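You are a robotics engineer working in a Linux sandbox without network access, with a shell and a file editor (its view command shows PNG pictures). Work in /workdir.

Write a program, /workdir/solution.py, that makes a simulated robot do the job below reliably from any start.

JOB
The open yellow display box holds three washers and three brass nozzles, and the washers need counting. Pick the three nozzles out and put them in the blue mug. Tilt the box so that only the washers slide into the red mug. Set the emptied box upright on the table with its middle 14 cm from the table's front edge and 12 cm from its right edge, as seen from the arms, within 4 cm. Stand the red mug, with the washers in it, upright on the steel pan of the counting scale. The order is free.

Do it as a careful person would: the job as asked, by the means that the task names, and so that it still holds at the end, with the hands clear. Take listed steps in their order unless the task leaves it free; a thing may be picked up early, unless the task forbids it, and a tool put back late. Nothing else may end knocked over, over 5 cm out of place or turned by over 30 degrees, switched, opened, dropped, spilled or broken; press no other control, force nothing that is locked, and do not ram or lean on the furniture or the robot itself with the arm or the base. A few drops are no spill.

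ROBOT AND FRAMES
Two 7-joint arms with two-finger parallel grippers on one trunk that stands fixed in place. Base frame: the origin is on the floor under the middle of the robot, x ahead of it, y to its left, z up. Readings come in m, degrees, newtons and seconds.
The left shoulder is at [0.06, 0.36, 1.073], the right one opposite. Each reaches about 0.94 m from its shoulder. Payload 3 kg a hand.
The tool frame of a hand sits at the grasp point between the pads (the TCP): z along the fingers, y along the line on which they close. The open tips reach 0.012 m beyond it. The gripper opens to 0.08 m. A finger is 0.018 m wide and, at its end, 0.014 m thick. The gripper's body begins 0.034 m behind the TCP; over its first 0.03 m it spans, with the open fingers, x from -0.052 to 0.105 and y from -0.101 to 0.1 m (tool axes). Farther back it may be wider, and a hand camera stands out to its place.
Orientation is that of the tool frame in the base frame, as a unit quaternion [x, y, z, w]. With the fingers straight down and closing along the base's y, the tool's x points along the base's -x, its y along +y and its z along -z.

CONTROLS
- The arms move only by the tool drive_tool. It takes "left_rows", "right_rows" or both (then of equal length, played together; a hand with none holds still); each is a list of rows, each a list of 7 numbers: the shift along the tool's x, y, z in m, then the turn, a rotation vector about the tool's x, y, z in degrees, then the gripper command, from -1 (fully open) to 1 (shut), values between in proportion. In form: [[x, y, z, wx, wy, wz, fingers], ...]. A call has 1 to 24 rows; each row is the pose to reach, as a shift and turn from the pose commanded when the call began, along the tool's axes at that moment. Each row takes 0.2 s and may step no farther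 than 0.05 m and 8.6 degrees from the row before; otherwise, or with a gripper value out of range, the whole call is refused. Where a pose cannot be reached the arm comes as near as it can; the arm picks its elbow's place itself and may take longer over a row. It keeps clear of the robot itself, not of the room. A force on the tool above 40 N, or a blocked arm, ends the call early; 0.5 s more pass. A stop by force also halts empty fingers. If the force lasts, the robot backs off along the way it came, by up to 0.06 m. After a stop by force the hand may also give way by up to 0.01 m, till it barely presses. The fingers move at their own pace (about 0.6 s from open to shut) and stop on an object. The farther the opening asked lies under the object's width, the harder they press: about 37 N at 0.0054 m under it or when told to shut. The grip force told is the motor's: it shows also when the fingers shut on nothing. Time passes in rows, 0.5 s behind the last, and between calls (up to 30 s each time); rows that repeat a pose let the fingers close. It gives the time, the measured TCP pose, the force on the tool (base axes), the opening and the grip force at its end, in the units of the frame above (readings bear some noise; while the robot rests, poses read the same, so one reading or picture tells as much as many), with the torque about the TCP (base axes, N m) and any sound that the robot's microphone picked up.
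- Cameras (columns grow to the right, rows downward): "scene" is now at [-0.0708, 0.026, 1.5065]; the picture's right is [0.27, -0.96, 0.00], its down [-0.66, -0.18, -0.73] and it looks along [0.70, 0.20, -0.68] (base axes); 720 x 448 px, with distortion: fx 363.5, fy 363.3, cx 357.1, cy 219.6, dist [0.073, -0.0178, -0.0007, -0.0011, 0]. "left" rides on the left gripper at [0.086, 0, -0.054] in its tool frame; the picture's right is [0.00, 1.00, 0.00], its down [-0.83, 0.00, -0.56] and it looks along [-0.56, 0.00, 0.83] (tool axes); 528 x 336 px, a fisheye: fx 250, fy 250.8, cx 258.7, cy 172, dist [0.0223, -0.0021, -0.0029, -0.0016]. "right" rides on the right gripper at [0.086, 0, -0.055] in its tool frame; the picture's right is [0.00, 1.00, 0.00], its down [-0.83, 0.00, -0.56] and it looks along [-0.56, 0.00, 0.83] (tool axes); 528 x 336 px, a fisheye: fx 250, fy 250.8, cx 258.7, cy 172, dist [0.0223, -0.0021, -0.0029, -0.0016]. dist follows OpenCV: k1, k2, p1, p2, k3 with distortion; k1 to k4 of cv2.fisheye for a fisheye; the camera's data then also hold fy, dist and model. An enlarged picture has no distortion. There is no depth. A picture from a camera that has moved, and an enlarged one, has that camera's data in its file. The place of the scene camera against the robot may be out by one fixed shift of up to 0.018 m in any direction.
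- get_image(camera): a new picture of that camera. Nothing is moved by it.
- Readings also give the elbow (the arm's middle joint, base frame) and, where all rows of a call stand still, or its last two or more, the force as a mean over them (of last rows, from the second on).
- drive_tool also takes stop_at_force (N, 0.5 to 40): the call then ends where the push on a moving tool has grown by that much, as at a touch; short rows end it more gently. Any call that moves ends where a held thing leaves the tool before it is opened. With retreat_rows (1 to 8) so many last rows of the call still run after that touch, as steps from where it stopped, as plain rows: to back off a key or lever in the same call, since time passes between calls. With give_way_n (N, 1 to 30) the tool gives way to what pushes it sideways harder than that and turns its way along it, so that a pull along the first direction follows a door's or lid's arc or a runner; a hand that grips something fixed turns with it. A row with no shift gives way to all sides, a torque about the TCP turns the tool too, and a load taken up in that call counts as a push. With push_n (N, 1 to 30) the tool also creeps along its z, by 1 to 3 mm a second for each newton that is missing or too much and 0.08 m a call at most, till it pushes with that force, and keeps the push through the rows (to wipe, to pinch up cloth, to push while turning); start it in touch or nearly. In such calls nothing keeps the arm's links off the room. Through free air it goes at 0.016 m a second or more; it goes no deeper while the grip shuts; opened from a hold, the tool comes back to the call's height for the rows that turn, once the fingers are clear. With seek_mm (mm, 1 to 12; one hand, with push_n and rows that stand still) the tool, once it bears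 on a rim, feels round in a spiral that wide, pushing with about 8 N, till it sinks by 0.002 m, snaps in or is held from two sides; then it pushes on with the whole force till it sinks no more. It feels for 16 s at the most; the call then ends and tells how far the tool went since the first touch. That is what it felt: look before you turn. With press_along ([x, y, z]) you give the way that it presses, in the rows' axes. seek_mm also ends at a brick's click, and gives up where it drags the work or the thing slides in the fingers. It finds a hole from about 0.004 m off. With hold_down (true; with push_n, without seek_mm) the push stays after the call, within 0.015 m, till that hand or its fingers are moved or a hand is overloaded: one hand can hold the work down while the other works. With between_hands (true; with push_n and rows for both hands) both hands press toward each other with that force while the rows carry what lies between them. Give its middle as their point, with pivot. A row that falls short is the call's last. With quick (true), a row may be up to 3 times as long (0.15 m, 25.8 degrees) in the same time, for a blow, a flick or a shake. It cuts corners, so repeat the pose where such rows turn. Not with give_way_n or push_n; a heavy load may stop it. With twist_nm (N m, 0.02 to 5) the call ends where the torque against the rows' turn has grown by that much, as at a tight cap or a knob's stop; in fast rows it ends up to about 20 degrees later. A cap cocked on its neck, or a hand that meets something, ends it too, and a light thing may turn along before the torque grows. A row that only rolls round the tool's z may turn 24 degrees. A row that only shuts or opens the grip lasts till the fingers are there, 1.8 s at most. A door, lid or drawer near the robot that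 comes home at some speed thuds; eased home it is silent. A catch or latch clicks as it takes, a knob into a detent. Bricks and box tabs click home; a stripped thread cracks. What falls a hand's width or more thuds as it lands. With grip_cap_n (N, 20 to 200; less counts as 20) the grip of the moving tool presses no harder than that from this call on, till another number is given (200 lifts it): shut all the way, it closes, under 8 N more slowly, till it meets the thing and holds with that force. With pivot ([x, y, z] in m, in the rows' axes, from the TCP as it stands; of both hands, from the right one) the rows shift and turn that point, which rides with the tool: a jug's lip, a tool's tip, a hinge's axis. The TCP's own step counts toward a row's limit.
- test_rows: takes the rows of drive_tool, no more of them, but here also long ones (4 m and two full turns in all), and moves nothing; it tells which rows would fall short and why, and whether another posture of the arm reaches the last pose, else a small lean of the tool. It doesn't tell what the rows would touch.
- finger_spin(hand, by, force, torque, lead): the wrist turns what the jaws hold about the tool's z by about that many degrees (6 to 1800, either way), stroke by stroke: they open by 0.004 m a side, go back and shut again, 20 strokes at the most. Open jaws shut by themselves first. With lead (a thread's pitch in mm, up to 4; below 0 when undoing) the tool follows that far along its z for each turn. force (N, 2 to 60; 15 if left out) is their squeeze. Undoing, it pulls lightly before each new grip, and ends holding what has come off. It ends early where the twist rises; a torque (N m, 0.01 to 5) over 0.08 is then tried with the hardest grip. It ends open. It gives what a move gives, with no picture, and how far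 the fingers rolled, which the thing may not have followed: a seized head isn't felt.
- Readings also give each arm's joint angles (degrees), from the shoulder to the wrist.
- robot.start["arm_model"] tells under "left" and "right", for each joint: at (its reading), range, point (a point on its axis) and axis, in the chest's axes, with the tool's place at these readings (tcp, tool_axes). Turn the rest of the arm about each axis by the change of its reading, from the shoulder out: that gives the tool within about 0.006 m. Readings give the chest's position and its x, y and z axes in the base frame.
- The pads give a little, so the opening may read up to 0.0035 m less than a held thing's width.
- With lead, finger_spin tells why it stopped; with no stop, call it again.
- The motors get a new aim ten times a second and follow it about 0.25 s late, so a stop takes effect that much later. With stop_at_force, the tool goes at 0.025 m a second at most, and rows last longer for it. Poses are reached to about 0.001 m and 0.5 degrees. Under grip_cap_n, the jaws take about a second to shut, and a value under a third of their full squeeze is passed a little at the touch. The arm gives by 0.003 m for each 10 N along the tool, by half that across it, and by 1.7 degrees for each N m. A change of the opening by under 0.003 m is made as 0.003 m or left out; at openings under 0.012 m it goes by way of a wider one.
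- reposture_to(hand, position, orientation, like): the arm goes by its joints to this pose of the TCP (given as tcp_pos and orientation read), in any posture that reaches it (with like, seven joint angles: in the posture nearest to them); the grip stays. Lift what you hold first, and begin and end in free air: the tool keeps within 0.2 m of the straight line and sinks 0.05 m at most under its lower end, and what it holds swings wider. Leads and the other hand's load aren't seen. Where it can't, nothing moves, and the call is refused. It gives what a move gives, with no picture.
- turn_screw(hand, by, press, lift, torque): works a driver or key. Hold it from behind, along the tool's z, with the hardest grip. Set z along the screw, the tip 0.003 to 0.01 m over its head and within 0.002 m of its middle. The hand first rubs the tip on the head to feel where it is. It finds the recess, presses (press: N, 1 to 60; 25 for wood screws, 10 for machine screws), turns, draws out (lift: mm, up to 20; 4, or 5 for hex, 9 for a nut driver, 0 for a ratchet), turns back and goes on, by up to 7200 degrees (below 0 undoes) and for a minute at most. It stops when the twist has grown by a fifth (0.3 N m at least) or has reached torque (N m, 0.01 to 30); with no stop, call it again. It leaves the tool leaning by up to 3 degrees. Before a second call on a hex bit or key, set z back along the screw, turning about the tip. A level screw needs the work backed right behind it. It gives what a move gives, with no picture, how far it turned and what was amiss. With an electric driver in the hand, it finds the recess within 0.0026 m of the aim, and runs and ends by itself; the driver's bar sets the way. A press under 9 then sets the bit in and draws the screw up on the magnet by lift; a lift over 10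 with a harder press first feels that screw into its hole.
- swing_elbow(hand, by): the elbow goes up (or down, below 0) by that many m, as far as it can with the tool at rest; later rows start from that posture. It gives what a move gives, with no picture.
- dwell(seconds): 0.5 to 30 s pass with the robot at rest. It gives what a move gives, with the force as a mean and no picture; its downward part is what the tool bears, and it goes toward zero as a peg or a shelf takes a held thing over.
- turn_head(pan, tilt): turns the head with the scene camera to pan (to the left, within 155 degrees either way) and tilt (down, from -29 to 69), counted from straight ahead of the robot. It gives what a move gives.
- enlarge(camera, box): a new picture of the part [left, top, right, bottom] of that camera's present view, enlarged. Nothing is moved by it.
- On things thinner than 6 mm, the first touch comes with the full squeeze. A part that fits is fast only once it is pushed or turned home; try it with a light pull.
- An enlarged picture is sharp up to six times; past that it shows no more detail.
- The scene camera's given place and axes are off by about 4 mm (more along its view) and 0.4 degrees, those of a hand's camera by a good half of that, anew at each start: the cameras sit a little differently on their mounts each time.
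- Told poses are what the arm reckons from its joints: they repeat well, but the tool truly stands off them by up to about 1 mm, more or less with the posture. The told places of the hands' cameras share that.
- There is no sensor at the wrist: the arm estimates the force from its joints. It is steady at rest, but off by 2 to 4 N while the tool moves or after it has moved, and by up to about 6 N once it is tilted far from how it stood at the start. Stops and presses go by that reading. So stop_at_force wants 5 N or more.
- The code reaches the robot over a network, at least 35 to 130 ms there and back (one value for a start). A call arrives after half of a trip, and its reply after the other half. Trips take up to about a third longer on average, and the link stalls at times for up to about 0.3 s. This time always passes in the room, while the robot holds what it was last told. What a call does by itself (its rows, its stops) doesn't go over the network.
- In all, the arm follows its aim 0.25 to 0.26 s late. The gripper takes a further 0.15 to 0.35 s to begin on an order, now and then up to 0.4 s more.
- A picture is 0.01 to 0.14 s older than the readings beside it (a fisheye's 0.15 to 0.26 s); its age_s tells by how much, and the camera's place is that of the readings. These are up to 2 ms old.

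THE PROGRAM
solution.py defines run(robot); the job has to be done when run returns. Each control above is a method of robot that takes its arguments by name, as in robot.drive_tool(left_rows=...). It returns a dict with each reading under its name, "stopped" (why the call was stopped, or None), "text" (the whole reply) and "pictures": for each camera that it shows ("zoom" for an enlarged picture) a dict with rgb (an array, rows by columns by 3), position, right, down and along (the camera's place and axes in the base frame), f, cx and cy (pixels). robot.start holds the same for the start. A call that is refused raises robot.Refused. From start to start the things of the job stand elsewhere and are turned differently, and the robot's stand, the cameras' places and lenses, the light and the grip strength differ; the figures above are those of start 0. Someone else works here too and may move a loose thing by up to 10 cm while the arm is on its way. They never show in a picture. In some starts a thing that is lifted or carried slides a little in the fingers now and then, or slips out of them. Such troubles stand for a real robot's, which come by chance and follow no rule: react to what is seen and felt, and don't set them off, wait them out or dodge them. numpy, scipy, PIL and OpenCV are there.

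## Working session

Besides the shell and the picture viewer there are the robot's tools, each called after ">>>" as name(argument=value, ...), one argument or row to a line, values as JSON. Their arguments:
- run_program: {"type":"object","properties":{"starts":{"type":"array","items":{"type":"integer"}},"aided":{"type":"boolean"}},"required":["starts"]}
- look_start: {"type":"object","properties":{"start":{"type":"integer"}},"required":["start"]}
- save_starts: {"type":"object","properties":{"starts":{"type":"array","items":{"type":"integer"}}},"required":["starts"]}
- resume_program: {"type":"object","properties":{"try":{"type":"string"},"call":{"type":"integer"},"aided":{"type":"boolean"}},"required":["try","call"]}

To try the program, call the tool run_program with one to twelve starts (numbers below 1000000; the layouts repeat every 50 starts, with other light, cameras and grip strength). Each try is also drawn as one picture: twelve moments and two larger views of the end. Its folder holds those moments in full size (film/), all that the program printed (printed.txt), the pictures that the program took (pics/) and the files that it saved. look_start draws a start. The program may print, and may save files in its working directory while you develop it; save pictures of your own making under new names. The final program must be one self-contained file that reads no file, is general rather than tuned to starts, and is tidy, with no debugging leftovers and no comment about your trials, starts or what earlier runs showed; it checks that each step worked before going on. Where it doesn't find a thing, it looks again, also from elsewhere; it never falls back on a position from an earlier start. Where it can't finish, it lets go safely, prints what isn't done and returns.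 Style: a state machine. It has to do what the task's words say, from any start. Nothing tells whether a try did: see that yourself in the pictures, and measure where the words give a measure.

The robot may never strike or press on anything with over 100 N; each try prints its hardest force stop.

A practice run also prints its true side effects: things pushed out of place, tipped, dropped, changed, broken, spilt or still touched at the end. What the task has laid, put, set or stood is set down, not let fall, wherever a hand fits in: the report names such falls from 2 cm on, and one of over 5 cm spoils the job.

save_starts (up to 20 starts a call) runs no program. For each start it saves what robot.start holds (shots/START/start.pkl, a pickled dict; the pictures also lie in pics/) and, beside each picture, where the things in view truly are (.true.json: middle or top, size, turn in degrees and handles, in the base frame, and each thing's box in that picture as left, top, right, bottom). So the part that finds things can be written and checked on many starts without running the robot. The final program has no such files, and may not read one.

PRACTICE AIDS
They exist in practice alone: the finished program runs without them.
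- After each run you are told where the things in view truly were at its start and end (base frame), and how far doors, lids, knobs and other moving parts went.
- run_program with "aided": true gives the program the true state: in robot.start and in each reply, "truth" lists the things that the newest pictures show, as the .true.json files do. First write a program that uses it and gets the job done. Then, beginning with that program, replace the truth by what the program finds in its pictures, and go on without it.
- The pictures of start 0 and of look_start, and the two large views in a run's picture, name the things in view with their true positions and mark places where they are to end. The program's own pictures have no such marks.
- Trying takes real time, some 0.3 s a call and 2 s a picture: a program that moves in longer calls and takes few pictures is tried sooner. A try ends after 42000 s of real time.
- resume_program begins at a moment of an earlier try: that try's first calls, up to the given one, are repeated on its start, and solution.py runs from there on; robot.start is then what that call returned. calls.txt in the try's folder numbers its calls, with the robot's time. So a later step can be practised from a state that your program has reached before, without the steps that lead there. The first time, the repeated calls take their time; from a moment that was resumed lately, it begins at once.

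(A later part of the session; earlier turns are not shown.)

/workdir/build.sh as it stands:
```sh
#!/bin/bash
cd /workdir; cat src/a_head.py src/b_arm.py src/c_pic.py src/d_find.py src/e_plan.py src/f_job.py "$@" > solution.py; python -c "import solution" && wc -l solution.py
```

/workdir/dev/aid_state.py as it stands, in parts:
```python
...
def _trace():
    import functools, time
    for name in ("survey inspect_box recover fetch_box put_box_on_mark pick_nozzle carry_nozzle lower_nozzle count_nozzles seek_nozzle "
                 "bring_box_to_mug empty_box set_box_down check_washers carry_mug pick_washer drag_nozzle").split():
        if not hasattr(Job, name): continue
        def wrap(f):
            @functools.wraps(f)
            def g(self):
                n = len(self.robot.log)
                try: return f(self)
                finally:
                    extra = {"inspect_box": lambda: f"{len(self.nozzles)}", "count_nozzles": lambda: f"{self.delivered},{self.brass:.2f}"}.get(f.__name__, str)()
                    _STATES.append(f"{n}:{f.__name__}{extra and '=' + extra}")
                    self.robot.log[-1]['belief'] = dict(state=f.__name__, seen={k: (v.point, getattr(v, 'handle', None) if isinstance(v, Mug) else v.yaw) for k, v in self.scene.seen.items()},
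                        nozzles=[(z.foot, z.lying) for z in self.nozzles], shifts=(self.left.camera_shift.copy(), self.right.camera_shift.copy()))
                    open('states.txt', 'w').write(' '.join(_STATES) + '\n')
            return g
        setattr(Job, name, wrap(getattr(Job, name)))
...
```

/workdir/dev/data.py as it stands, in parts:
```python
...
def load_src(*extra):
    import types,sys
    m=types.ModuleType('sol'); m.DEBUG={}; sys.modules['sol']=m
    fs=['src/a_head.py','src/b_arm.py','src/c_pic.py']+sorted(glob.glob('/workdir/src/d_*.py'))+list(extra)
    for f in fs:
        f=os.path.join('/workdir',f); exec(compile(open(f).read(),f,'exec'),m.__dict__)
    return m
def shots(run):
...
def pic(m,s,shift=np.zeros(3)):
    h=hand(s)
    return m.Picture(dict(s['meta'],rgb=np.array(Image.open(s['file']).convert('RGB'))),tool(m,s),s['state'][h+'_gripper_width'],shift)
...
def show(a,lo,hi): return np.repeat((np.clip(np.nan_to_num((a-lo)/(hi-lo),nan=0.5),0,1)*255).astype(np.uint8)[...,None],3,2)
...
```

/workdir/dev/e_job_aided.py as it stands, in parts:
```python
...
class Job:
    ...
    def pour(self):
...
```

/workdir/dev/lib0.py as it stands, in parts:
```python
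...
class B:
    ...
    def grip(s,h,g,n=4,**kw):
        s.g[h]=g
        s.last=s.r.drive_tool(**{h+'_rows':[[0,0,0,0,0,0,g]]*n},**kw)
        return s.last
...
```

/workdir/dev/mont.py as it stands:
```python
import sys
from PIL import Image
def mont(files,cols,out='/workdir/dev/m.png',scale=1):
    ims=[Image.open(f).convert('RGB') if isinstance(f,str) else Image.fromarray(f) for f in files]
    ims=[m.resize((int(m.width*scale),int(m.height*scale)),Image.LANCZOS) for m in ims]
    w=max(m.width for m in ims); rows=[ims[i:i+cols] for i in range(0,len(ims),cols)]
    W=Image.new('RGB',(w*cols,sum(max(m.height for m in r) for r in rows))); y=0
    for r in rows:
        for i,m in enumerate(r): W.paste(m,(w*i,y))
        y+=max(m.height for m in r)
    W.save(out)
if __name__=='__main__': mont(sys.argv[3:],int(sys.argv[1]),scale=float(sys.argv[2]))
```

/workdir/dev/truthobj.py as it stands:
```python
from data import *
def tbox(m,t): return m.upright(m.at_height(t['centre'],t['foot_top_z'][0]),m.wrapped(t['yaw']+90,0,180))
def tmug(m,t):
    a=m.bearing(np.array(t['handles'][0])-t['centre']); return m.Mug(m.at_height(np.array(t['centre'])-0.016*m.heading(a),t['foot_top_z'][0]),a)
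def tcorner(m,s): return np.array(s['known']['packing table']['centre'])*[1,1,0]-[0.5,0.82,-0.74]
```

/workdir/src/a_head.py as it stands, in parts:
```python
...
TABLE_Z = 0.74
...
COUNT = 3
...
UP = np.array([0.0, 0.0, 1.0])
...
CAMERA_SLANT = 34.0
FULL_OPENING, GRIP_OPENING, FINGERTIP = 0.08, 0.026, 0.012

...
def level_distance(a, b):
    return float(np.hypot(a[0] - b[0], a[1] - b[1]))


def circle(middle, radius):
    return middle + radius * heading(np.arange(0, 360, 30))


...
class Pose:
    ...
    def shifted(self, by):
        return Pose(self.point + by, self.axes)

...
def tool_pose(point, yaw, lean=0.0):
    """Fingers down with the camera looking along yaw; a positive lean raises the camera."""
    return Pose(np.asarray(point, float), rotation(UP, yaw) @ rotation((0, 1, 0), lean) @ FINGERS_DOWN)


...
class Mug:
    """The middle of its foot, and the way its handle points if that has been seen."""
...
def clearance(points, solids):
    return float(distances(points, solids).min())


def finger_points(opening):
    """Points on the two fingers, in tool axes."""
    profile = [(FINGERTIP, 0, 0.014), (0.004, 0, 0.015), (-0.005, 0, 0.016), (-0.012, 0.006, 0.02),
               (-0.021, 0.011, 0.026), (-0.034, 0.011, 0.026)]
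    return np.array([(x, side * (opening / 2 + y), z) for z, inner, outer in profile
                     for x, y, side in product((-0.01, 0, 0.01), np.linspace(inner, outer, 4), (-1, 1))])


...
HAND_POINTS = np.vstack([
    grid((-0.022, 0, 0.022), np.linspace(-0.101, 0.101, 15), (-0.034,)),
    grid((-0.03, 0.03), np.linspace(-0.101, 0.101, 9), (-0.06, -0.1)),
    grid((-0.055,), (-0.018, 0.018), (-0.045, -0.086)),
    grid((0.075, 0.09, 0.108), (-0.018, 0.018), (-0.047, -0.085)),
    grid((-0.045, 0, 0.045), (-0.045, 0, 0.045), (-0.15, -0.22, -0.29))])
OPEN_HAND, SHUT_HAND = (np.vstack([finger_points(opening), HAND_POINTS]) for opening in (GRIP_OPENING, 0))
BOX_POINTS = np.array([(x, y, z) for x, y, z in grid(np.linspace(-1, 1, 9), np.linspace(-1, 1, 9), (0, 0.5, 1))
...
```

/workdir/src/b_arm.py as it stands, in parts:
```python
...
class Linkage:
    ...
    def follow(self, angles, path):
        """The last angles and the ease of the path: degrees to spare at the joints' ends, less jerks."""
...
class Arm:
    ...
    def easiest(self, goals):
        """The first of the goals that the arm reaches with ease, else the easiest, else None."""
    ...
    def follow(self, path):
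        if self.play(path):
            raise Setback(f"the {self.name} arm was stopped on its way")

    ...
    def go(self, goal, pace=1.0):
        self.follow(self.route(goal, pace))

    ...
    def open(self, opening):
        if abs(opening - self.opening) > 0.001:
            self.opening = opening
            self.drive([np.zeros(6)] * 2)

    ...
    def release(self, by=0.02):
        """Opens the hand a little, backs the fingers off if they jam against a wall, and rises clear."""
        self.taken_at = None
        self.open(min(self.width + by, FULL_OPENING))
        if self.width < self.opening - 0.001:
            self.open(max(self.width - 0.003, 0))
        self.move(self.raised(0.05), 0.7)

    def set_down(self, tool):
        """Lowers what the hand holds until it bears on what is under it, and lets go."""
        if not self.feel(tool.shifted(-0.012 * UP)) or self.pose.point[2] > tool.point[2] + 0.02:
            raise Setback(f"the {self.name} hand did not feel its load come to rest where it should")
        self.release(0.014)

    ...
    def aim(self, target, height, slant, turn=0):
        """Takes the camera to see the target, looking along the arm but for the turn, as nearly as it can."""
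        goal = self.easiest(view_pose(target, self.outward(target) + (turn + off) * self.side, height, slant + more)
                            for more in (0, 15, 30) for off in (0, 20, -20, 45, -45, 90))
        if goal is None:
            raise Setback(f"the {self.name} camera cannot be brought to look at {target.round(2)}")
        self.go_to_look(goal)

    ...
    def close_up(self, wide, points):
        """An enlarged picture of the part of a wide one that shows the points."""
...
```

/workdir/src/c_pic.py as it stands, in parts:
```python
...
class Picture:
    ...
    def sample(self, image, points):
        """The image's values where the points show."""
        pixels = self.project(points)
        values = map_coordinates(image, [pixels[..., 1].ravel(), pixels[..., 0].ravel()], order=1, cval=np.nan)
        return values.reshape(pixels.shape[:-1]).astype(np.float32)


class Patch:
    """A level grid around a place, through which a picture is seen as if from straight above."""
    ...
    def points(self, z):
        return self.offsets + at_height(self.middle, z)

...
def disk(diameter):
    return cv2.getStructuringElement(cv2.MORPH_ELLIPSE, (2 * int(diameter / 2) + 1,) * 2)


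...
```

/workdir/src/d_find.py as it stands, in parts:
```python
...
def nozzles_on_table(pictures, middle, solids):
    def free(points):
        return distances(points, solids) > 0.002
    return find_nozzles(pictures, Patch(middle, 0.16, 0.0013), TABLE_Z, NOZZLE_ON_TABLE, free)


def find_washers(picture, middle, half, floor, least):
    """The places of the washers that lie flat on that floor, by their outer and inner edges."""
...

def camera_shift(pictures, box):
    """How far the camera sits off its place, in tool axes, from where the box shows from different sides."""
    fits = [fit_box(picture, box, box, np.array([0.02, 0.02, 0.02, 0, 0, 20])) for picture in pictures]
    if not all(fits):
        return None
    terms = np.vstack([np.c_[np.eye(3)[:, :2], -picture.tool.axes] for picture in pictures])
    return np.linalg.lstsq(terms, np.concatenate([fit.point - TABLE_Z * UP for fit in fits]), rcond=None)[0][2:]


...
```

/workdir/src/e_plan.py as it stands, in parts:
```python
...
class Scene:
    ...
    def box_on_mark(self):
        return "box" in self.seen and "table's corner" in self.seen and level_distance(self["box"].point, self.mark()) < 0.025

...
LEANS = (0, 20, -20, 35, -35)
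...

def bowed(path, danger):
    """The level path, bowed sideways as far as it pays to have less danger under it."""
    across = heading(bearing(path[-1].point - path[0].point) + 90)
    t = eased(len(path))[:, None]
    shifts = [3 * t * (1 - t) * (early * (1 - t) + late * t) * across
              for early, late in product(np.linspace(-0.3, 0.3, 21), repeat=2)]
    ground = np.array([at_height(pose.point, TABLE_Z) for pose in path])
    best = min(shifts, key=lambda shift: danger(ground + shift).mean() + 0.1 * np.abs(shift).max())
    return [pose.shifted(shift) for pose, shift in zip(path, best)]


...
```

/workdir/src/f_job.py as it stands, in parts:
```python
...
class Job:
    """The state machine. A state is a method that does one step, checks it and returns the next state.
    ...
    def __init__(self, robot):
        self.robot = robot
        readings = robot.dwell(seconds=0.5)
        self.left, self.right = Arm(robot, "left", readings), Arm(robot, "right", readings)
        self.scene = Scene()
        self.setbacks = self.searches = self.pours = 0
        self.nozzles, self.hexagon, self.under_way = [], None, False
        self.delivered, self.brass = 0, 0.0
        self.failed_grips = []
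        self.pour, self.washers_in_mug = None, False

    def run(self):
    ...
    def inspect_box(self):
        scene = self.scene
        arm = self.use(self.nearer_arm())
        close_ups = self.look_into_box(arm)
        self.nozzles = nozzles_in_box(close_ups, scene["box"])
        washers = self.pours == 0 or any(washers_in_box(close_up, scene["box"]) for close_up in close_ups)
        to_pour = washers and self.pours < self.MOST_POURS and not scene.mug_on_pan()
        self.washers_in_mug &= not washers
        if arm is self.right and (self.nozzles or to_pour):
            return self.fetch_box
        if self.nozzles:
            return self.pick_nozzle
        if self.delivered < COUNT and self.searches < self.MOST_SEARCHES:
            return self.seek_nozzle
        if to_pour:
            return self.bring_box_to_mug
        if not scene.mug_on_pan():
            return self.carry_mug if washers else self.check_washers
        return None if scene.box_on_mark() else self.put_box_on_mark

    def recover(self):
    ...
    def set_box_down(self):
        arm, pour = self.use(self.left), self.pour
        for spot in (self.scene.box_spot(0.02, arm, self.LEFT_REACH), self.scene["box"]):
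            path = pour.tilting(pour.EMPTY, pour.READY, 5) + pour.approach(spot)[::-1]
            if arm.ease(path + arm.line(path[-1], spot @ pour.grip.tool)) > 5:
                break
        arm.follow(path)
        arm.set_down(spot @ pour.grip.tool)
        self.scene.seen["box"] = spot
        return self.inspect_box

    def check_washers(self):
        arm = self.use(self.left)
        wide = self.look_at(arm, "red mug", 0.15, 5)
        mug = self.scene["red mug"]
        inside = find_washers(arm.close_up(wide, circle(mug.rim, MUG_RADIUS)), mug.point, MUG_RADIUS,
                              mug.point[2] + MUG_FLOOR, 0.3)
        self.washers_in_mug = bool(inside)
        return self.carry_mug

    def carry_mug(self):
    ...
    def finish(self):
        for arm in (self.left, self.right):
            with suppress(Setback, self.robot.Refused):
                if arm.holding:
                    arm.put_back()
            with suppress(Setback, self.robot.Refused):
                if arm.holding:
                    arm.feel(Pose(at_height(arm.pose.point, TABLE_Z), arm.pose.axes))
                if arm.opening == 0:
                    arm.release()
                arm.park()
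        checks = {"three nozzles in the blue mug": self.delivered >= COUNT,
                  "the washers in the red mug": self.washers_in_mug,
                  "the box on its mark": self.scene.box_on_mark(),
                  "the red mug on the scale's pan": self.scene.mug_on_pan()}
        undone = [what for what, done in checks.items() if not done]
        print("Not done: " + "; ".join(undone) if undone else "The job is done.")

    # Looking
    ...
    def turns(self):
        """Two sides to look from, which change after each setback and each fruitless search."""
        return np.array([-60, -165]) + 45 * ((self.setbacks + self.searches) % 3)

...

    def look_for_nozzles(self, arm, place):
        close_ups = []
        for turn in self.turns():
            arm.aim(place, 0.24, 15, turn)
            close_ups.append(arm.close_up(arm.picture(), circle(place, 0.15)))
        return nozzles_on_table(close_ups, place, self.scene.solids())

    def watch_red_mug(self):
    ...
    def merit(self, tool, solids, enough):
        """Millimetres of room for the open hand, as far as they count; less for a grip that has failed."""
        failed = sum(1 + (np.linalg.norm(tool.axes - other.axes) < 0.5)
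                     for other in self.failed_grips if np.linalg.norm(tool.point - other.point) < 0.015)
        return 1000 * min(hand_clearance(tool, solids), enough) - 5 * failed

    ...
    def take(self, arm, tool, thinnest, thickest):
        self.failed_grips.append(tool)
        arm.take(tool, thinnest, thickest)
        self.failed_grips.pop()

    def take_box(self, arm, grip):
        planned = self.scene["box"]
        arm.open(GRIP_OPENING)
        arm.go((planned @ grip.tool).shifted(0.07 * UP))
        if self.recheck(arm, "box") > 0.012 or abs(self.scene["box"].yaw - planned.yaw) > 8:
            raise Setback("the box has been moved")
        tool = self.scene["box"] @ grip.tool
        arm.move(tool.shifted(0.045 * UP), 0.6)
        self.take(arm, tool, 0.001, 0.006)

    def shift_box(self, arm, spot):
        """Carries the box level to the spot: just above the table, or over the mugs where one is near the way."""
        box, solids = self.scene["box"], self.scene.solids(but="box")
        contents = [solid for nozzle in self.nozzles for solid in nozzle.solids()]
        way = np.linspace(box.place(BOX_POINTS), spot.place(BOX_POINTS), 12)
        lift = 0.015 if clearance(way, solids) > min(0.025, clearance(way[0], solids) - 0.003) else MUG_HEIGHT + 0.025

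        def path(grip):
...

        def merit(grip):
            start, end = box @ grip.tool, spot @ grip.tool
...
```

```bash
cd /workdir && cp -r src dev/old/src_017 && python - <<'E'
def sub(f,*pairs):
    s=open(f).read()
    for a,b in pairs:
        assert s.count(a)==1,(f,a,s.count(a)); s=s.replace(a,b)
    open(f,'w').write(s)
sub('src/d_find.py',('''def camera_shift(pictures, box):''','''def washers_on_table(pictures, middle, solids):
    washers = []
    for picture in pictures:
        washers += [place for place in find_washers(picture, middle, 0.15, TABLE_Z, 0.55)
                    if clearance(place, solids) > 0.005 and all(level_distance(place, other) > 0.012 for other in washers)]
    return washers


def camera_shift(pictures, box):'''))
sub('src/e_plan.py',('''def bowed(path, danger):''','''def washer_grips(place):
    """Tool poses that pinch a flat washer by its edge with the lowest end of the fingertips, the upright ones first."""
    for lean, yaw in product(LEANS, range(0, 360, 15)):
        tool = tool_pose(place, yaw, lean)
        yield tool.shifted(tool.axes @ [0.007 * np.sign(tool.axes[2, 0].round(3)), 0, -FINGERTIP - 0.0005])


def bowed(path, danger):'''))
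sub('src/f_job.py',
('''        self.pour, self.washers_in_mug = None, False
''','''        self.pour, self.strays, self.washers_in_mug = None, [], False
        self.box_set_down = False
'''),
('''        return None if scene.box_on_mark() else self.put_box_on_mark
''','''        return None if scene.box_on_mark() and self.box_set_down else self.put_box_on_mark
'''),
('''        arm.follow(path)
        arm.set_down(spot @ pour.grip.tool)
        self.scene.seen["box"] = spot
''','''        arm.follow(path)
        self.leave_box(arm, pour.grip, spot)
'''),
('''        self.take(arm, tool, 0.001, 0.006)
''','''        self.take(arm, tool, 0.001, 0.006)
        self.box_set_down = False

    def leave_box(self, arm, grip, spot):
        self.scene.seen["box"] = spot
        arm.set_down(spot @ grip.tool)
        self.box_set_down = True
'''),
('''        self.scene.seen["box"] = spot
        arm.set_down(spot @ grip.tool)

    def releases''','''        self.leave_box(arm, grip, spot)

    def releases'''),
('''        self.washers_in_mug = bool(inside)
        return self.carry_mug
''','''        self.strays = washers_on_table(self.look_around(arm, mug.point), mug.point, self.scene.solids())
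        self.washers_in_mug = bool(inside) and not self.strays
        return self.return_washers if self.strays and self.pours < self.MOST_POURS else self.carry_mug

    def return_washers(self):
        """Puts the washers that missed the mug back into the box, to be poured again."""
        arm, box, solids = self.left, self.scene["box"], self.scene.solids()
        for place in self.strays:
            roomy = [tool for tool in washer_grips(place) if clearance(tool.place(WIDE_HAND), solids) > 0.004]
            tool = arm.easiest(sorted(roomy, key=lambda tool: -self.merit(tool, solids, 0.004)))
            goal = arm.easiest(tool_pose(box.point + 0.027 * UP, box.yaw + turn) for turn in (0, 180, 90, 270))
            if tool is None or goal is None:
                return self.carry_mug
            arm.open(WIDE_OPENING)
            arm.go(tool.shifted(0.03 * UP))
            self.take(arm, tool, 0.012, 0.028)
            arm.go(goal, 0.6)
            arm.release(0.008)
        return self.inspect_box
'''),
('''    def look_for_nozzles(self, arm, place):
        close_ups = []
        for turn in self.turns():
            arm.aim(place, 0.24, 15, turn)
            close_ups.append(arm.close_up(arm.picture(), circle(place, 0.15)))
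        return nozzles_on_table(close_ups, place, self.scene.solids())
''','''    def look_around(self, arm, place):
        """Close-ups of the table around the place from two sides."""
        close_ups = []
        for turn in self.turns():
            arm.aim(place, 0.24, 15, turn)
            close_ups.append(arm.close_up(arm.picture(), circle(place, 0.15)))
        return close_ups

    def look_for_nozzles(self, arm, place):
        return nozzles_on_table(self.look_around(arm, place), place, self.scene.solids())
'''))
sub('src/a_head.py',('FULL_OPENING, GRIP_OPENING, FINGERTIP = 0.08, 0.026, 0.012','FULL_OPENING, WIDE_OPENING, GRIP_OPENING, FINGERTIP = 0.08, 0.036, 0.026, 0.012'),
('''OPEN_HAND, SHUT_HAND = (np.vstack([finger_points(opening), HAND_POINTS]) for opening in (GRIP_OPENING, 0))''',
'''WIDE_HAND, OPEN_HAND, SHUT_HAND = (np.vstack([finger_points(opening), HAND_POINTS])
                                   for opening in (WIDE_OPENING, GRIP_OPENING, 0))'''))
E
sed -i 's/pick_washer/return_washers/' dev/aid_state.py; cat dev/aid_resume.py dev/aid_trouble.py dev/aid_which.py; cat /tmp/res.py; python - <<'E'
import sys; sys.path.insert(0,'/workdir/dev')
from data import *
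m=load_src('src/e_plan.py')
for t in list(m.washer_grips(np.zeros(3)))[::24]:
    print(t.point.round(4),t.axes[:,2].round(2),t.place([[-.009,0,.012],[.009,0,.012]]).round(4).tolist())
E
```

```text
# development: for resumed tries, adds what robot.start lacks and sets the job's counters
_run2 = run
def run(robot):
    import pickle
    base = pickle.load(open(f'/workdir/shots/{_RESUME["start"]}/start.pkl', 'rb'))
    for k in ('arm_model', 'chest position', 'chest axes'): robot.start.setdefault(k, base[k])
    init = Job.__init__
    def patched(self, r):
        init(self, r); self.__dict__.update(_RESUME.get("job", {})); self.left.drops = [np.array(d) for d in _RESUME.get("drops", [])]
    Job.__init__ = patched
    _run2(robot)


# development hook: feigns moved things and forces drops.  (state, nth entry, kind, argument)
def _shift(job, name, by):
    by = np.array([*by, 0.0]); t = job.scene.seen[name]
    job.scene.seen[name] = Mug(t.point + by, t.handle) if isinstance(t, Mug) else t.shifted(by)
    if name == "box": job.nozzles = [Nozzle(n.foot + by, n.lying) for n in job.nozzles]
_DROP = []
_play = Arm.play
def _dropping_play(self, path, **options):
    if _DROP and self.holding and len(path) > 3:
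        share = _DROP.pop(); cut = max(1, int(share * len(path)))
        _play(self, path[:cut], **options)
        print("INJECT drop at", self.pose.point.round(3))
        for g in (-0.2, 1.0): self.state.update(self.robot.drive_tool(**{self.name + "_rows": [[0, 0, 0, 0, 0, 0, g]] * 5}))
        return _play(self, path[cut:] or path[-1:], **options)
    return _play(self, path, **options)
Arm.play = _dropping_play
def _inject():
    import functools, collections
    count = collections.Counter()
    for name in "inspect_box fetch_box pick_nozzle carry_nozzle lower_nozzle plan_pour bring_box_to_mug plan_mug_carry carry_mug set_box_down check_washers empty_box".split():
        def wrap(f):
            @functools.wraps(f)
            def g(self, *a):
                count[f.__name__] += 1
                for state, nth, kind, arg in _PLAN.get(_which(self.robot), ()):
                    if state == f.__name__ and nth == count[state]:
                        if kind == "drop": _DROP.append(arg)
                        elif kind == "call": arg(self)
                        else: print("INJECT", state, kind, arg); _shift(self, kind, arg)
                return f(self, *a)
            return g
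        setattr(Job, name, wrap(getattr(Job, name)))
_inject()


_STARTS = {(0.609, 0.217, 1.16, 0.476, -0.256, 1.143): 0, (0.504, 0.254, 1.202, 0.492, -0.247, 1.149): 1, (0.535, 0.178, 1.194, 0.528, -0.173, 1.174): 2, (0.643, 0.201, 1.151, 0.625, -0.264, 1.125): 3, (0.568, 0.232, 1.207, 0.499, -0.252, 1.143): 4, (0.563, 0.227, 1.182, 0.546, -0.294, 1.168): 5, (0.525, 0.24, 1.203, 0.562, -0.321, 1.16): 6, (0.486, 0.223, 1.179, 0.594, -0.333, 1.144): 7, (0.506, 0.179, 1.184, 0.592, -0.292, 1.161): 8, (0.558, 0.309, 1.156, 0.485, -0.225, 1.108): 9, (0.496, 0.245, 1.128, 0.617, -0.298, 1.204): 10, (0.647, 0.215, 1.164, 0.526, -0.204, 1.164): 11, (0.576, 0.151, 1.206, 0.576, -0.343, 1.171): 12, (0.623, 0.238, 1.203, 0.65, -0.213, 1.145): 13, (0.642, 0.226, 1.2, 0.601, -0.29, 1.116): 14, (0.531, 0.118, 1.176, 0.575, -0.308, 1.193): 15, (0.542, 0.298, 1.137, 0.537, -0.188, 1.173): 16, (0.612, 0.272, 1.19, 0.617, -0.283, 1.143): 17, (0.589, 0.236, 1.173, 0.543, -0.223, 1.209): 18, (0.597, 0.282, 1.111, 0.6, -0.229, 1.206): 19, (0.52, 0.214, 1.178, 0.571, -0.299, 1.208): 20, (0.59, 0.28, 1.199, 0.537, -0.237, 1.179): 21, (0.499, 0.181, 1.115, 0.504, -0.296, 1.109): 22, (0.608, 0.177, 1.143, 0.482, -0.252, 1.179): 23, (0.601, 0.202, 1.159, 0.564, -0.191, 1.119): 24, (0.585, 0.278, 1.21, 0.52, -0.284, 1.157): 25, (0.603, 0.27, 1.135, 0.574, -0.226, 1.149): 26, (0.561, 0.161, 1.141, 0.523, -0.275, 1.208): 27, (0.583, 0.258, 1.194, 0.532, -0.213, 1.189): 28, (0.523, 0.153, 1.151, 0.48, -0.276, 1.181): 29, (0.571, 0.177, 1.166, 0.63, -0.287, 1.172): 30, (0.497, 0.239, 1.156, 0.602, -0.246, 1.112): 31, (0.554, 0.286, 1.176, 0.573, -0.262, 1.201): 32, (0.63, 0.132, 1.183, 0.609, -0.314, 1.201): 33, (0.542, 0.217, 1.157, 0.536, -0.228, 1.141): 34, (0.517, 0.113, 1.111, 0.432, -0.292, 1.138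): 35, (0.602, 0.316, 1.106, 0.51, -0.157, 1.116): 36, (0.576, 0.274, 1.131, 0.541, -0.153, 1.13): 37, (0.571, 0.174, 1.175, 0.52, -0.268, 1.132): 38, (0.537, 0.254, 1.168, 0.565, -0.163, 1.167): 39}
def _which(robot):
    key = np.r_[robot.start['left_tcp_pos'], robot.start['right_tcp_pos']]
    return min(_STARTS.items(), key=lambda kv: np.abs(key - kv[0]).max())[1]

_RESUME = dict(start=11, drops=[(0.445,0.301,0.74),(0.38,0.182,0.74)])
[0.     0.     0.0125] [ 0.  0. -1.] [[0.009, 0.0, 0.0005], [-0.009, 0.0, 0.0005]]
[-0.0023  0.      0.0141] [-0.34  0.   -0.94] [[0.0021, 0.0, -0.0002], [-0.0149, 0.0, 0.0059]]
[0.0023 0.     0.0141] [ 0.34  0.   -0.94] [[0.0149, 0.0, 0.0059], [-0.0021, 0.0, -0.0002]]
[0.0014 0.     0.0143] [-0.57  0.   -0.82] [[0.0019, 0.0, -0.0007], [-0.0128, 0.0, 0.0096]]
[-0.0014  0.      0.0143] [ 0.57  0.   -0.82] [[0.0128, 0.0, 0.0096], [-0.0019, 0.0, -0.0007]]
```

```bash
cd /workdir && cat runs/017_start29/states.txt | cut -c330-; cat > /tmp/miss.py <<'E'


# development: the first pour misses the mug
_pp, _w = Job.plan_pour, Job.watch_red_mug
def _plan(self, arm):
    if self.pours: return _pp(self, arm)
    true = self.scene["red mug"]; self.scene.seen["red mug"] = Mug(true.point + _MISS, true.handle)
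    try: return _pp(self, arm)
    finally: self.scene.seen["red mug"] = true
Job.plan_pour = _plan
Job.watch_red_mug = lambda self: _w(self) if self.pours else 0.0
E
echo '
_RESUME = dict(start=29, job=dict(delivered=3, brass=0.3)); _MISS = np.array([-0.01,-0.035,0])' > /tmp/res.py
./build.sh /tmp/res.py /tmp/miss.py dev/aid_state.py dev/aid_log.py dev/aid_resume.py
```

```text
g_box_to_mug 122:empty_box 130:set_box_down 138:inspect_box=0 145:check_washers 149:carry_mug 165:inspect_box=0
1597 solution.py
```

>>> resume_program(
  try="017_start29",
  call=102,
  aided=true,
)

```text
start 29: the program ran to its end; ended at 427 s after 79 calls; force stops 0; side effects: washer on the floor; picture: runs/018_start29/film.png
truly, at the start (base frame, m): glue nozzle middle [0.725, -0.12, 0.766], turned 90.0 degrees; enamel mug middle [0.519, 0.27, 0.78], turned 178.0 degrees; glue nozzle middle [0.735, -0.16, 0.766], turned 90.0 degrees; glue nozzle middle [0.725, -0.2, 0.766], turned 90.0 degrees; display box middle [0.73, -0.16, 0.765], turned -90.0 degrees; enamel mug middle [0.499, 0.09, 0.78], turned -173.0 degrees; washer middle [0.765, -0.12, 0.745], turned 90.0 degrees; packing table middle [0.85, 0.52, 0.37], turned 90.0 degrees; scale pan top [0.825, 0.14, 0.82], turned -90.0 degrees; counting scale tare button middle [0.654, 0.14, 0.796], slid to -0.0 (shut 0.0, open 0.004); counting scale power switch middle [0.64, 0.025, 0.804], turned to -0.0 degrees (shut 0.0, open 56.0); counting scale article dial middle [0.67, 0.245, 0.801], turned to 0.0 degrees (shut 0.0, open 120.0); counting scale pan middle [0.825, 0.14, 0.819], slid to 0.0015 (shut 0.0, open 0.016)
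truly, at the end (base frame, m): glue nozzle middle [0.546, 0.257, 0.766], turned 122.0 degrees; enamel mug middle [0.519, 0.27, 0.78], turned 177.0 degrees; glue nozzle middle [0.544, 0.278, 0.766], turned -120.0 degrees; display box middle [0.495, -0.178, 0.765], turned -90.0 degrees; enamel mug middle [0.809, 0.132, 0.86], turned -144.0 degrees; washer middle [-0.365, -0.514, 0.012], turned -151.0 degrees; packing table middle [0.85, 0.52, 0.37], turned 90.0 degrees; scale pan top [0.825, 0.14, 0.819], turned -90.0 degrees
truly, parts that move: counting scale tare button slides from 0 (shut) to 4 (open) mm: -0 at the start, -0 to -0 on the way, -0 at the end; counting scale power switch turns from 0 (shut) to 56 (open) degrees: -0 at the start, -0 to -0 on the way, -0 at the end; counting scale article dial turns from 0 (shut) to 120 (open) degrees: 0 at the start, 0 to 0 on the way, 0 at the end; counting scale pan slides from 0 (shut) to 16 (open) mm: 1.5 at the start, 1.5 to 4.2 on the way, 2.2 at the end
   note 29 308.8 ['heard: thud, thud']
The job is done.
```

```bash
cd /workdir && cat runs/018_start29/states.txt; python - <<'E'
import sys; sys.path.insert(0,'/workdir/dev')
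from data import *; from mont import mont
ims=[]
for r in '012_start4 012_start6 013_start8 015_start24 015_start27 016_start22 017_start28 017_start33 011_start0 015_start22 015_start25'.split():
    c=[s for s in shots('runs/'+r) if s['cam']=='zoom' and 'check_washers' in s['who']]
    im=Image.open(c[0]['file']).convert('RGB'); print(im.size,end=' '); im.thumbnail((380,380)); ims.append(np.array(im))
L=pickle.load(open('runs/018_start29/log.pkl','rb'))
i=next(i for i,e in enumerate(L) if e['call']=='enlarge' and 'check_washers' in e['who'])
print(i,[f[-12:] for f in sorted(glob.glob('runs/018_start29/pics/*zoom.png'))])
im=Image.open(sorted(glob.glob('runs/018_start29/pics/*zoom.png'))[-5]).convert('RGB'); im.thumbnail((380,380)); ims.append(np.array(im))
mont(ims,4)
E
```

```text
2:survey 11:inspect_box=0 17:bring_box_to_mug 28:empty_box 31:set_box_down 37:inspect_box=0 44:check_washers 54:carry_mug 72:inspect_box=0
(528, 528) (528, 528) (528, 528) (528, 528) (528, 528) (528, 528) (528, 528) (528, 528) (528, 528) (528, 528) (528, 528) 47 ['132_zoom.png', '146_zoom.png', '150_zoom.png', '178_zoom.png', '181_zoom.png', '186_zoom.png', '189_zoom.png', '192_zoom.png', '215_zoom.png', '219_zoom.png']
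```

View /workdir/dev/m.png

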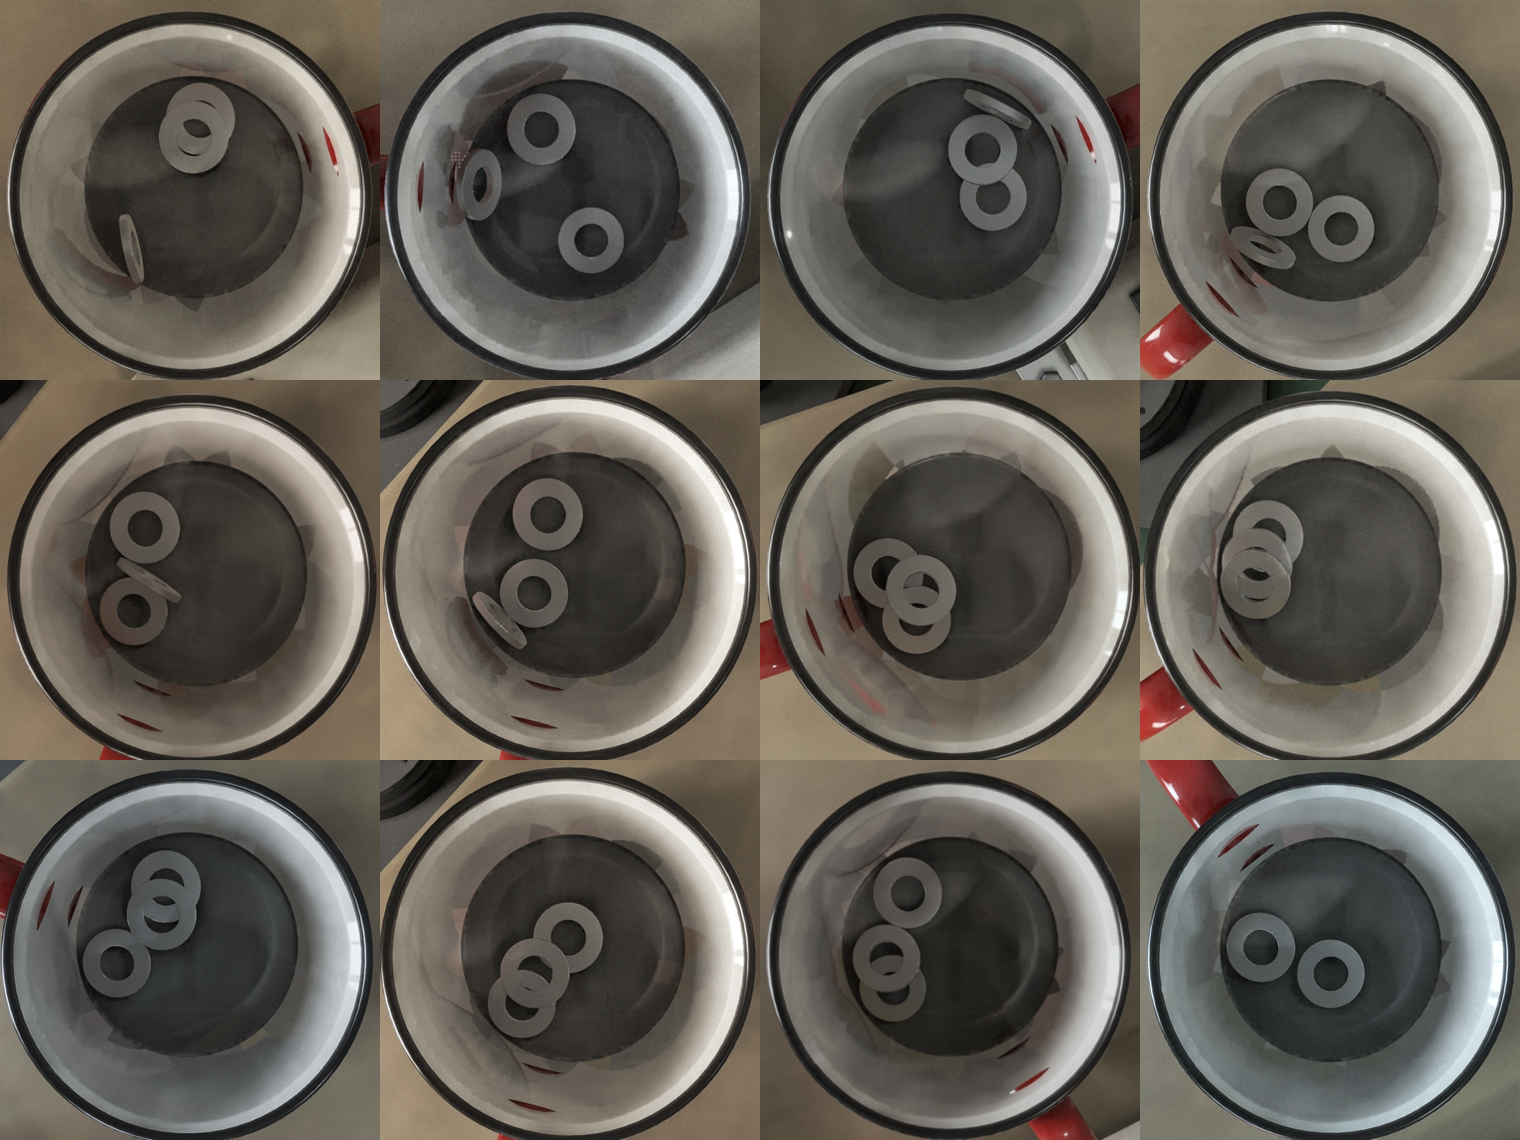

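```bash
cd /workdir && cat > dev/t_wcount2.py <<'E'
import sys; sys.path.insert(0,'/workdir/dev')
from truthobj import *
m=load_src()
def left(picture,pt):
    floor=pt[2]+m.MUG_FLOOR
    flat=m.find_washers(picture,pt,m.MUG_RADIUS,floor,0.3)
    patch=m.Patch(pt,m.MUG_INNER,0.0005); points=patch.points(floor+m.WASHER_THICK)
    light=picture.sample(picture.light,points)
    raised=m.cv2.morphologyEx(np.nan_to_num(light),m.cv2.MORPH_TOPHAT,m.disk(0.015/patch.step))
    out=[]
    for R in(0.034,0.032):
        rest=np.linalg.norm(patch.offsets,axis=-1)<R
        for p in flat: rest&=np.linalg.norm(points-p,axis=-1)>m.WASHER_RADIUS+0.002
        out+=[int((light[rest]>np.nanmedian(light[rest])+0.3).sum()*.25),int((raised[rest]>0.25).sum()*.25)]
    return len(flat),out
for r in sorted(glob.glob(sys.argv[1])):
    if not os.path.exists(r+'/log.pkl') or '014' in r or '018' in r: continue
    L=pickle.load(open(r+'/log.pkl','rb'))
    for s in shots(r):
        if s['cam']=='zoom' and 'check_washers' in s['who'] and 'look_around' not in s['who']:
            b=next(e['belief'] for e in L[s['i']:] if 'belief' in e)
            print(r[5:],left(pic(m,s,b['shifts'][0]),b['seen']['red mug'][0]),end=' | ')
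E
python dev/t_wcount2.py 'runs/01[1-7]*' 2>&1 | grep -v Warn
```

```text
011_start0 (3, [53, 187, 44, 144]) | 011_start1 (3, [13, 77, 13, 71]) | 012_start2 (4, [18, 13, 15, 13]) | 012_start3 (3, [1, 62, 1, 62]) | 012_start4 (2, [91, 177, 70, 148]) | 012_start5 (3, [108, 353, 65, 280]) | 012_start6 (2, [157, 593, 120, 553]) | 012_start7 (3, [64, 124, 41, 110]) | 013_start10 (3, [9, 44, 9, 40]) | 013_start10 (3, [246, 82, 232, 67]) | 013_start8 (2, [250, 203, 193, 133]) | 013_start8 (2, [314, 209, 252, 135]) | 013_start9 (3, [193, 143, 178, 115]) | 015_start21 (3, [0, 152, 0, 147]) | 015_start22 (4, [88, 251, 63, 170]) | 015_start23 (3, [278, 162, 271, 138]) | 015_start24 (2, [8, 229, 2, 187]) | 015_start25 (4, [394, 438, 317, 367]) | 015_start27 (2, [49, 126, 45, 112]) | 016_start22 (2, [258, 433, 153, 272]) | 016_start25 (3, [335, 435, 278, 350]) | 016_start26 (3, [5, 39, 0, 39]) | 017_start28 (2, [154, 224, 122, 184]) | 017_start29 (3, [5, 166, 2, 144]) | 017_start30 (4, [406, 151, 406, 123]) | 017_start31 (3, [2, 98, 0, 87]) | 017_start32 (3, [202, 319, 191, 294]) | 017_start33 (2, [0, 9, 0, 5]) | 
```

```bash
cd /workdir && python - <<'E' 2>&1 | grep -v Warn
import re
s=open('dev/t_wcount2.py').read()
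s=s.replace("    out=[]\n","    out=[]; g=np.hypot(*np.gradient(m.cv2.GaussianBlur(light,(0,0),1)))*2\n")
s=s.replace("out+=[int((light[rest]>np.nanmedian(light[rest])+0.3).sum()*.25),int((raised[rest]>0.25).sum()*.25)]","out+=[int((g[rest]>t).sum()*.25) for t in(.12,.18)]")
s=s.replace("    return len(flat),out","    IM.append(np.flip(show(g*(rest*.7+.3),0,.3),(0,1)));  return len(flat),out").replace("def left","IM=[]\ndef left")
s+="\nfrom mont import mont; mont(IM,7,scale=1.4)"
open('dev/t_wcount3.py','w').write(s)
E
python dev/t_wcount3.py 'runs/01[1-7]*' 2>&1 | grep -v Warn
```

```text
011_start0 (3, [86, 32, 82, 31]) | 011_start1 (3, [37, 10, 25, 8]) | 012_start2 (4, [9, 2, 9, 2]) | 012_start3 (3, [55, 11, 53, 11]) | 012_start4 (2, [171, 99, 144, 84]) | 012_start5 (3, [150, 49, 142, 49]) | 012_start6 (2, [307, 130, 255, 103]) | 012_start7 (3, [32, 0, 29, 0]) | 013_start10 (3, [71, 14, 67, 14]) | 013_start10 (3, [98, 19, 73, 15]) | 013_start8 (2, [94, 48, 67, 29]) | 013_start8 (2, [113, 60, 75, 32]) | 013_start9 (3, [82, 24, 80, 23]) | 015_start21 (3, [47, 4, 45, 4]) | 015_start22 (4, [89, 32, 86, 32]) | 015_start23 (3, [79, 23, 68, 19]) | 015_start24 (2, [139, 77, 96, 50]) | 015_start25 (4, [198, 81, 191, 79]) | 015_start27 (2, [92, 53, 88, 51]) | 016_start22 (2, [153, 87, 126, 75]) | 016_start25 (3, [190, 80, 181, 75]) | 016_start26 (3, [91, 25, 91, 25]) | 017_start28 (2, [110, 74, 92, 59]) | 017_start29 (3, [99, 17, 96, 16]) | 017_start30 (4, [108, 19, 88, 10]) | 017_start31 (3, [65, 14, 65, 14]) | 017_start32 (3, [102, 30, 95, 27]) | 017_start33 (2, [8, 1, 7, 1]) | 
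```

View /workdir/dev/m.png

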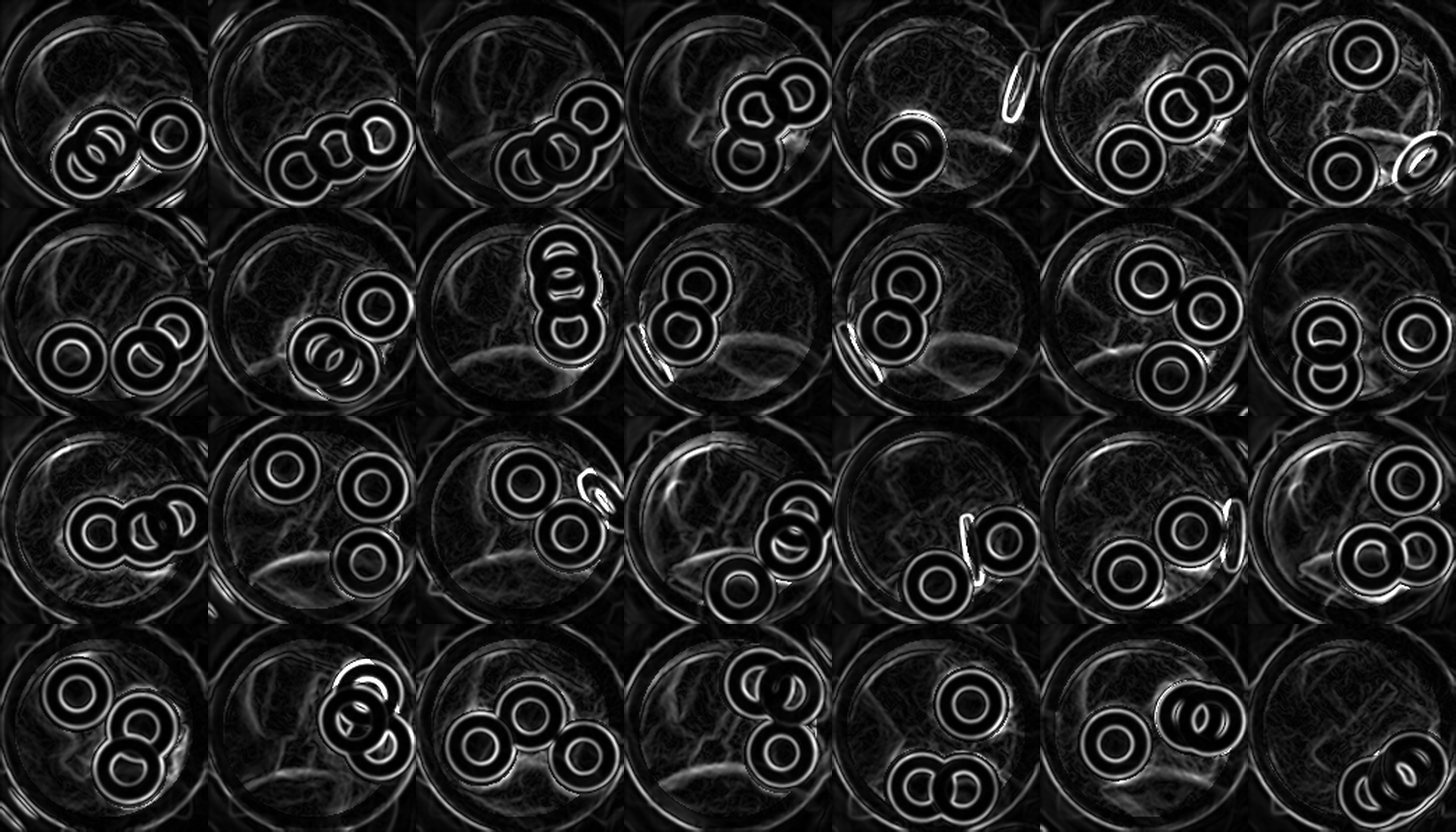

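```bash
cd /workdir && cat > dev/ed.py <<'E'
def sub(f,*pairs):
    s=open(f).read()
    for a,b in pairs:
        assert s.count(a)==1,(f,a,s.count(a)); s=s.replace(a,b)
    open(f,'w').write(s)
E
python - <<'E'
import sys; sys.path.insert(0,'dev')
from ed import sub
sub('src/f_job.py',
('self.pour, self.strays, self.washers_in_mug = None, [], False','self.pour, self.strays, self.washers_seen = None, [], 0'),
('        self.washers_in_mug &= not washers\n','        if washers:\n            self.washers_seen = 0\n'),
('        self.washers_in_mug = bool(inside) and not self.strays\n','        self.washers_seen = len(inside)\n'),
('"the washers in the red mug": self.washers_in_mug,','"the washers in the red mug": self.washers_seen and not self.strays,'),
('''        print("Not done: " + "; ".join(undone) if undone else "The job is done.")
''','''        if undone:
            print("Not done: " + "; ".join(undone))
        elif self.washers_seen < COUNT:
            print(f"All steps are done, but only {self.washers_seen} of the washers could be told apart in the red mug; "
                  "none shows in the box or around the mug.")
        else:
            print("The job is done.")
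'''))
E
echo '
_RESUME = dict(start=29, job=dict(delivered=3, brass=0.3)); _MISS = np.array([-0.0,0.07,0])' > /tmp/res.py
./build.sh /tmp/res.py /tmp/miss.py dev/aid_state.py dev/aid_log.py dev/aid_resume.py
```

```text
1604 solution.py
```

>>> resume_program(
  try="017_start29",
  call=102,
  aided=true,
)

```text
start 29: the program ran to its end; ended at 435 s after 81 calls; force stops 0; side effects: none; picture: runs/019_start29/film.png
truly, at the start (base frame, m): glue nozzle middle [0.725, -0.12, 0.766], turned 90.0 degrees; enamel mug middle [0.519, 0.27, 0.78], turned 178.0 degrees; glue nozzle middle [0.735, -0.16, 0.766], turned 90.0 degrees; glue nozzle middle [0.725, -0.2, 0.766], turned 90.0 degrees; display box middle [0.73, -0.16, 0.765], turned -90.0 degrees; enamel mug middle [0.499, 0.09, 0.78], turned -173.0 degrees; washer middle [0.765, -0.12, 0.745], turned 90.0 degrees; packing table middle [0.85, 0.52, 0.37], turned 90.0 degrees; scale pan top [0.825, 0.14, 0.82], turned -90.0 degrees; counting scale tare button middle [0.654, 0.14, 0.796], slid to -0.0 (shut 0.0, open 0.004); counting scale power switch middle [0.64, 0.025, 0.804], turned to -0.0 degrees (shut 0.0, open 56.0); counting scale article dial middle [0.67, 0.245, 0.801], turned to 0.0 degrees (shut 0.0, open 120.0); counting scale pan middle [0.825, 0.14, 0.819], slid to 0.0015 (shut 0.0, open 0.016)
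truly, at the end (base frame, m): glue nozzle middle [0.546, 0.257, 0.766], turned 122.0 degrees; enamel mug middle [0.519, 0.27, 0.78], turned 177.0 degrees; glue nozzle middle [0.544, 0.278, 0.766], turned -120.0 degrees; display box middle [0.494, -0.18, 0.765], turned -90.0 degrees; enamel mug middle [0.815, 0.154, 0.86], turned 112.0 degrees; washer middle [0.495, 0.142, 0.741], turned -110.0 degrees; washer middle [0.5, 0.159, 0.746], turned -115.0 degrees; washer middle [0.503, 0.16, 0.743], turned 26.0 degrees; packing table middle [0.85, 0.52, 0.37], turned 90.0 degrees; scale pan top [0.825, 0.14, 0.819], turned -90.0 degrees
truly, parts that move: counting scale tare button slides from 0 (shut) to 4 (open) mm: -0 at the start, -0 to -0 on the way, -0 at the end; counting scale power switch turns from 0 (shut) to 56 (open) degrees: -0 at the start, -0 to -0 on the way, -0 at the end; counting scale article dial turns from 0 (shut) to 120 (open) degrees: 0 at the start, 0 to 0 on the way, 0 at the end; counting scale pan slides from 0 (shut) to 16 (open) mm: 1.5 at the start, 1.5 to 3.1 on the way, 2.2 at the end
   note 31 315.7 ['heard: thud, thud']
Not done: the washers in the red mug
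```

```bash
cd /workdir && cat runs/019_start29/states.txt; python - <<'E'
import glob,sys; sys.path.insert(0,'dev')
from mont import mont
f=sorted(glob.glob('runs/019_start29/pics/*zoom.png')); mont(f[-5:-2],3)
E
```

```text
2:survey 11:inspect_box=0 17:bring_box_to_mug 30:empty_box 33:set_box_down 40:inspect_box=0 47:check_washers 57:return_washers 57:carry_mug 74:inspect_box=0
```

View /workdir/dev/m.png

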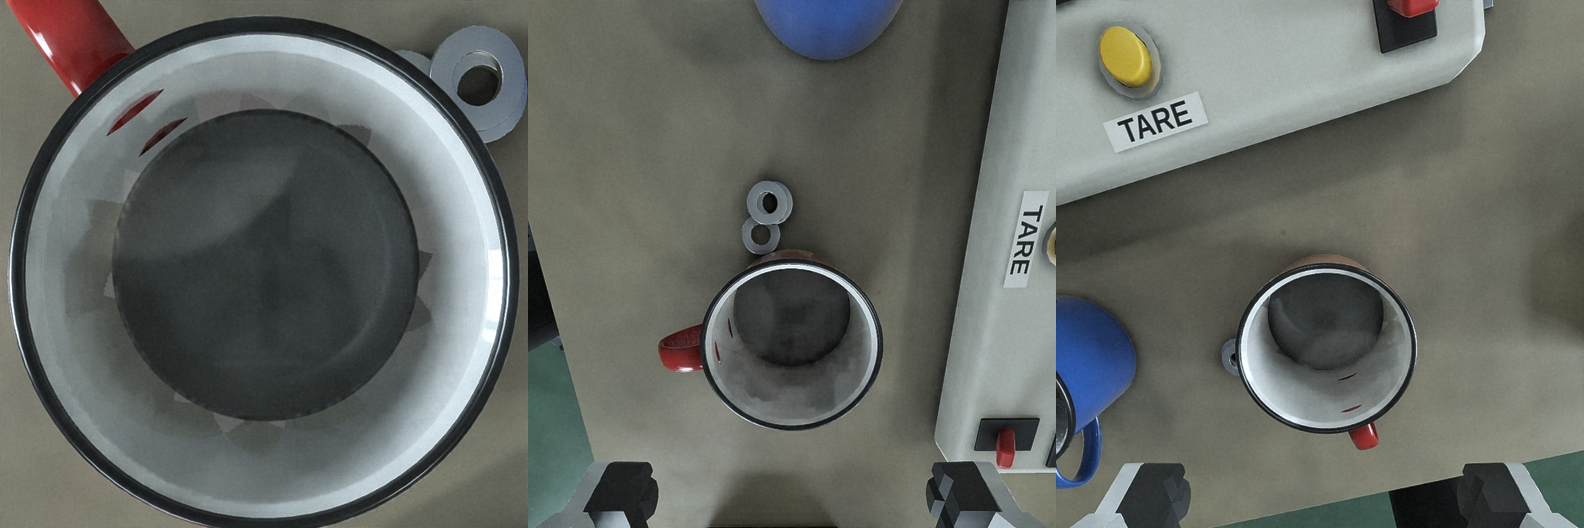

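```bash
cd /workdir && cat runs/017_start32/states.txt | cut -c280-; echo '
_RESUME = dict(start=32, job=dict(delivered=3, brass=0.3)); _MISS = np.array([0.03,0.07,0])' > /tmp/res.py
./build.sh /tmp/res.py /tmp/miss.py dev/aid_state.py dev/aid_log.py dev/aid_resume.py
```

```text
99:count_nozzles=3,0.38 103:inspect_box=0 110:bring_box_to_mug 122:empty_box 130:set_box_down 139:inspect_box=0 147:check_washers 151:carry_mug 167:inspect_box=0
1604 solution.py
```

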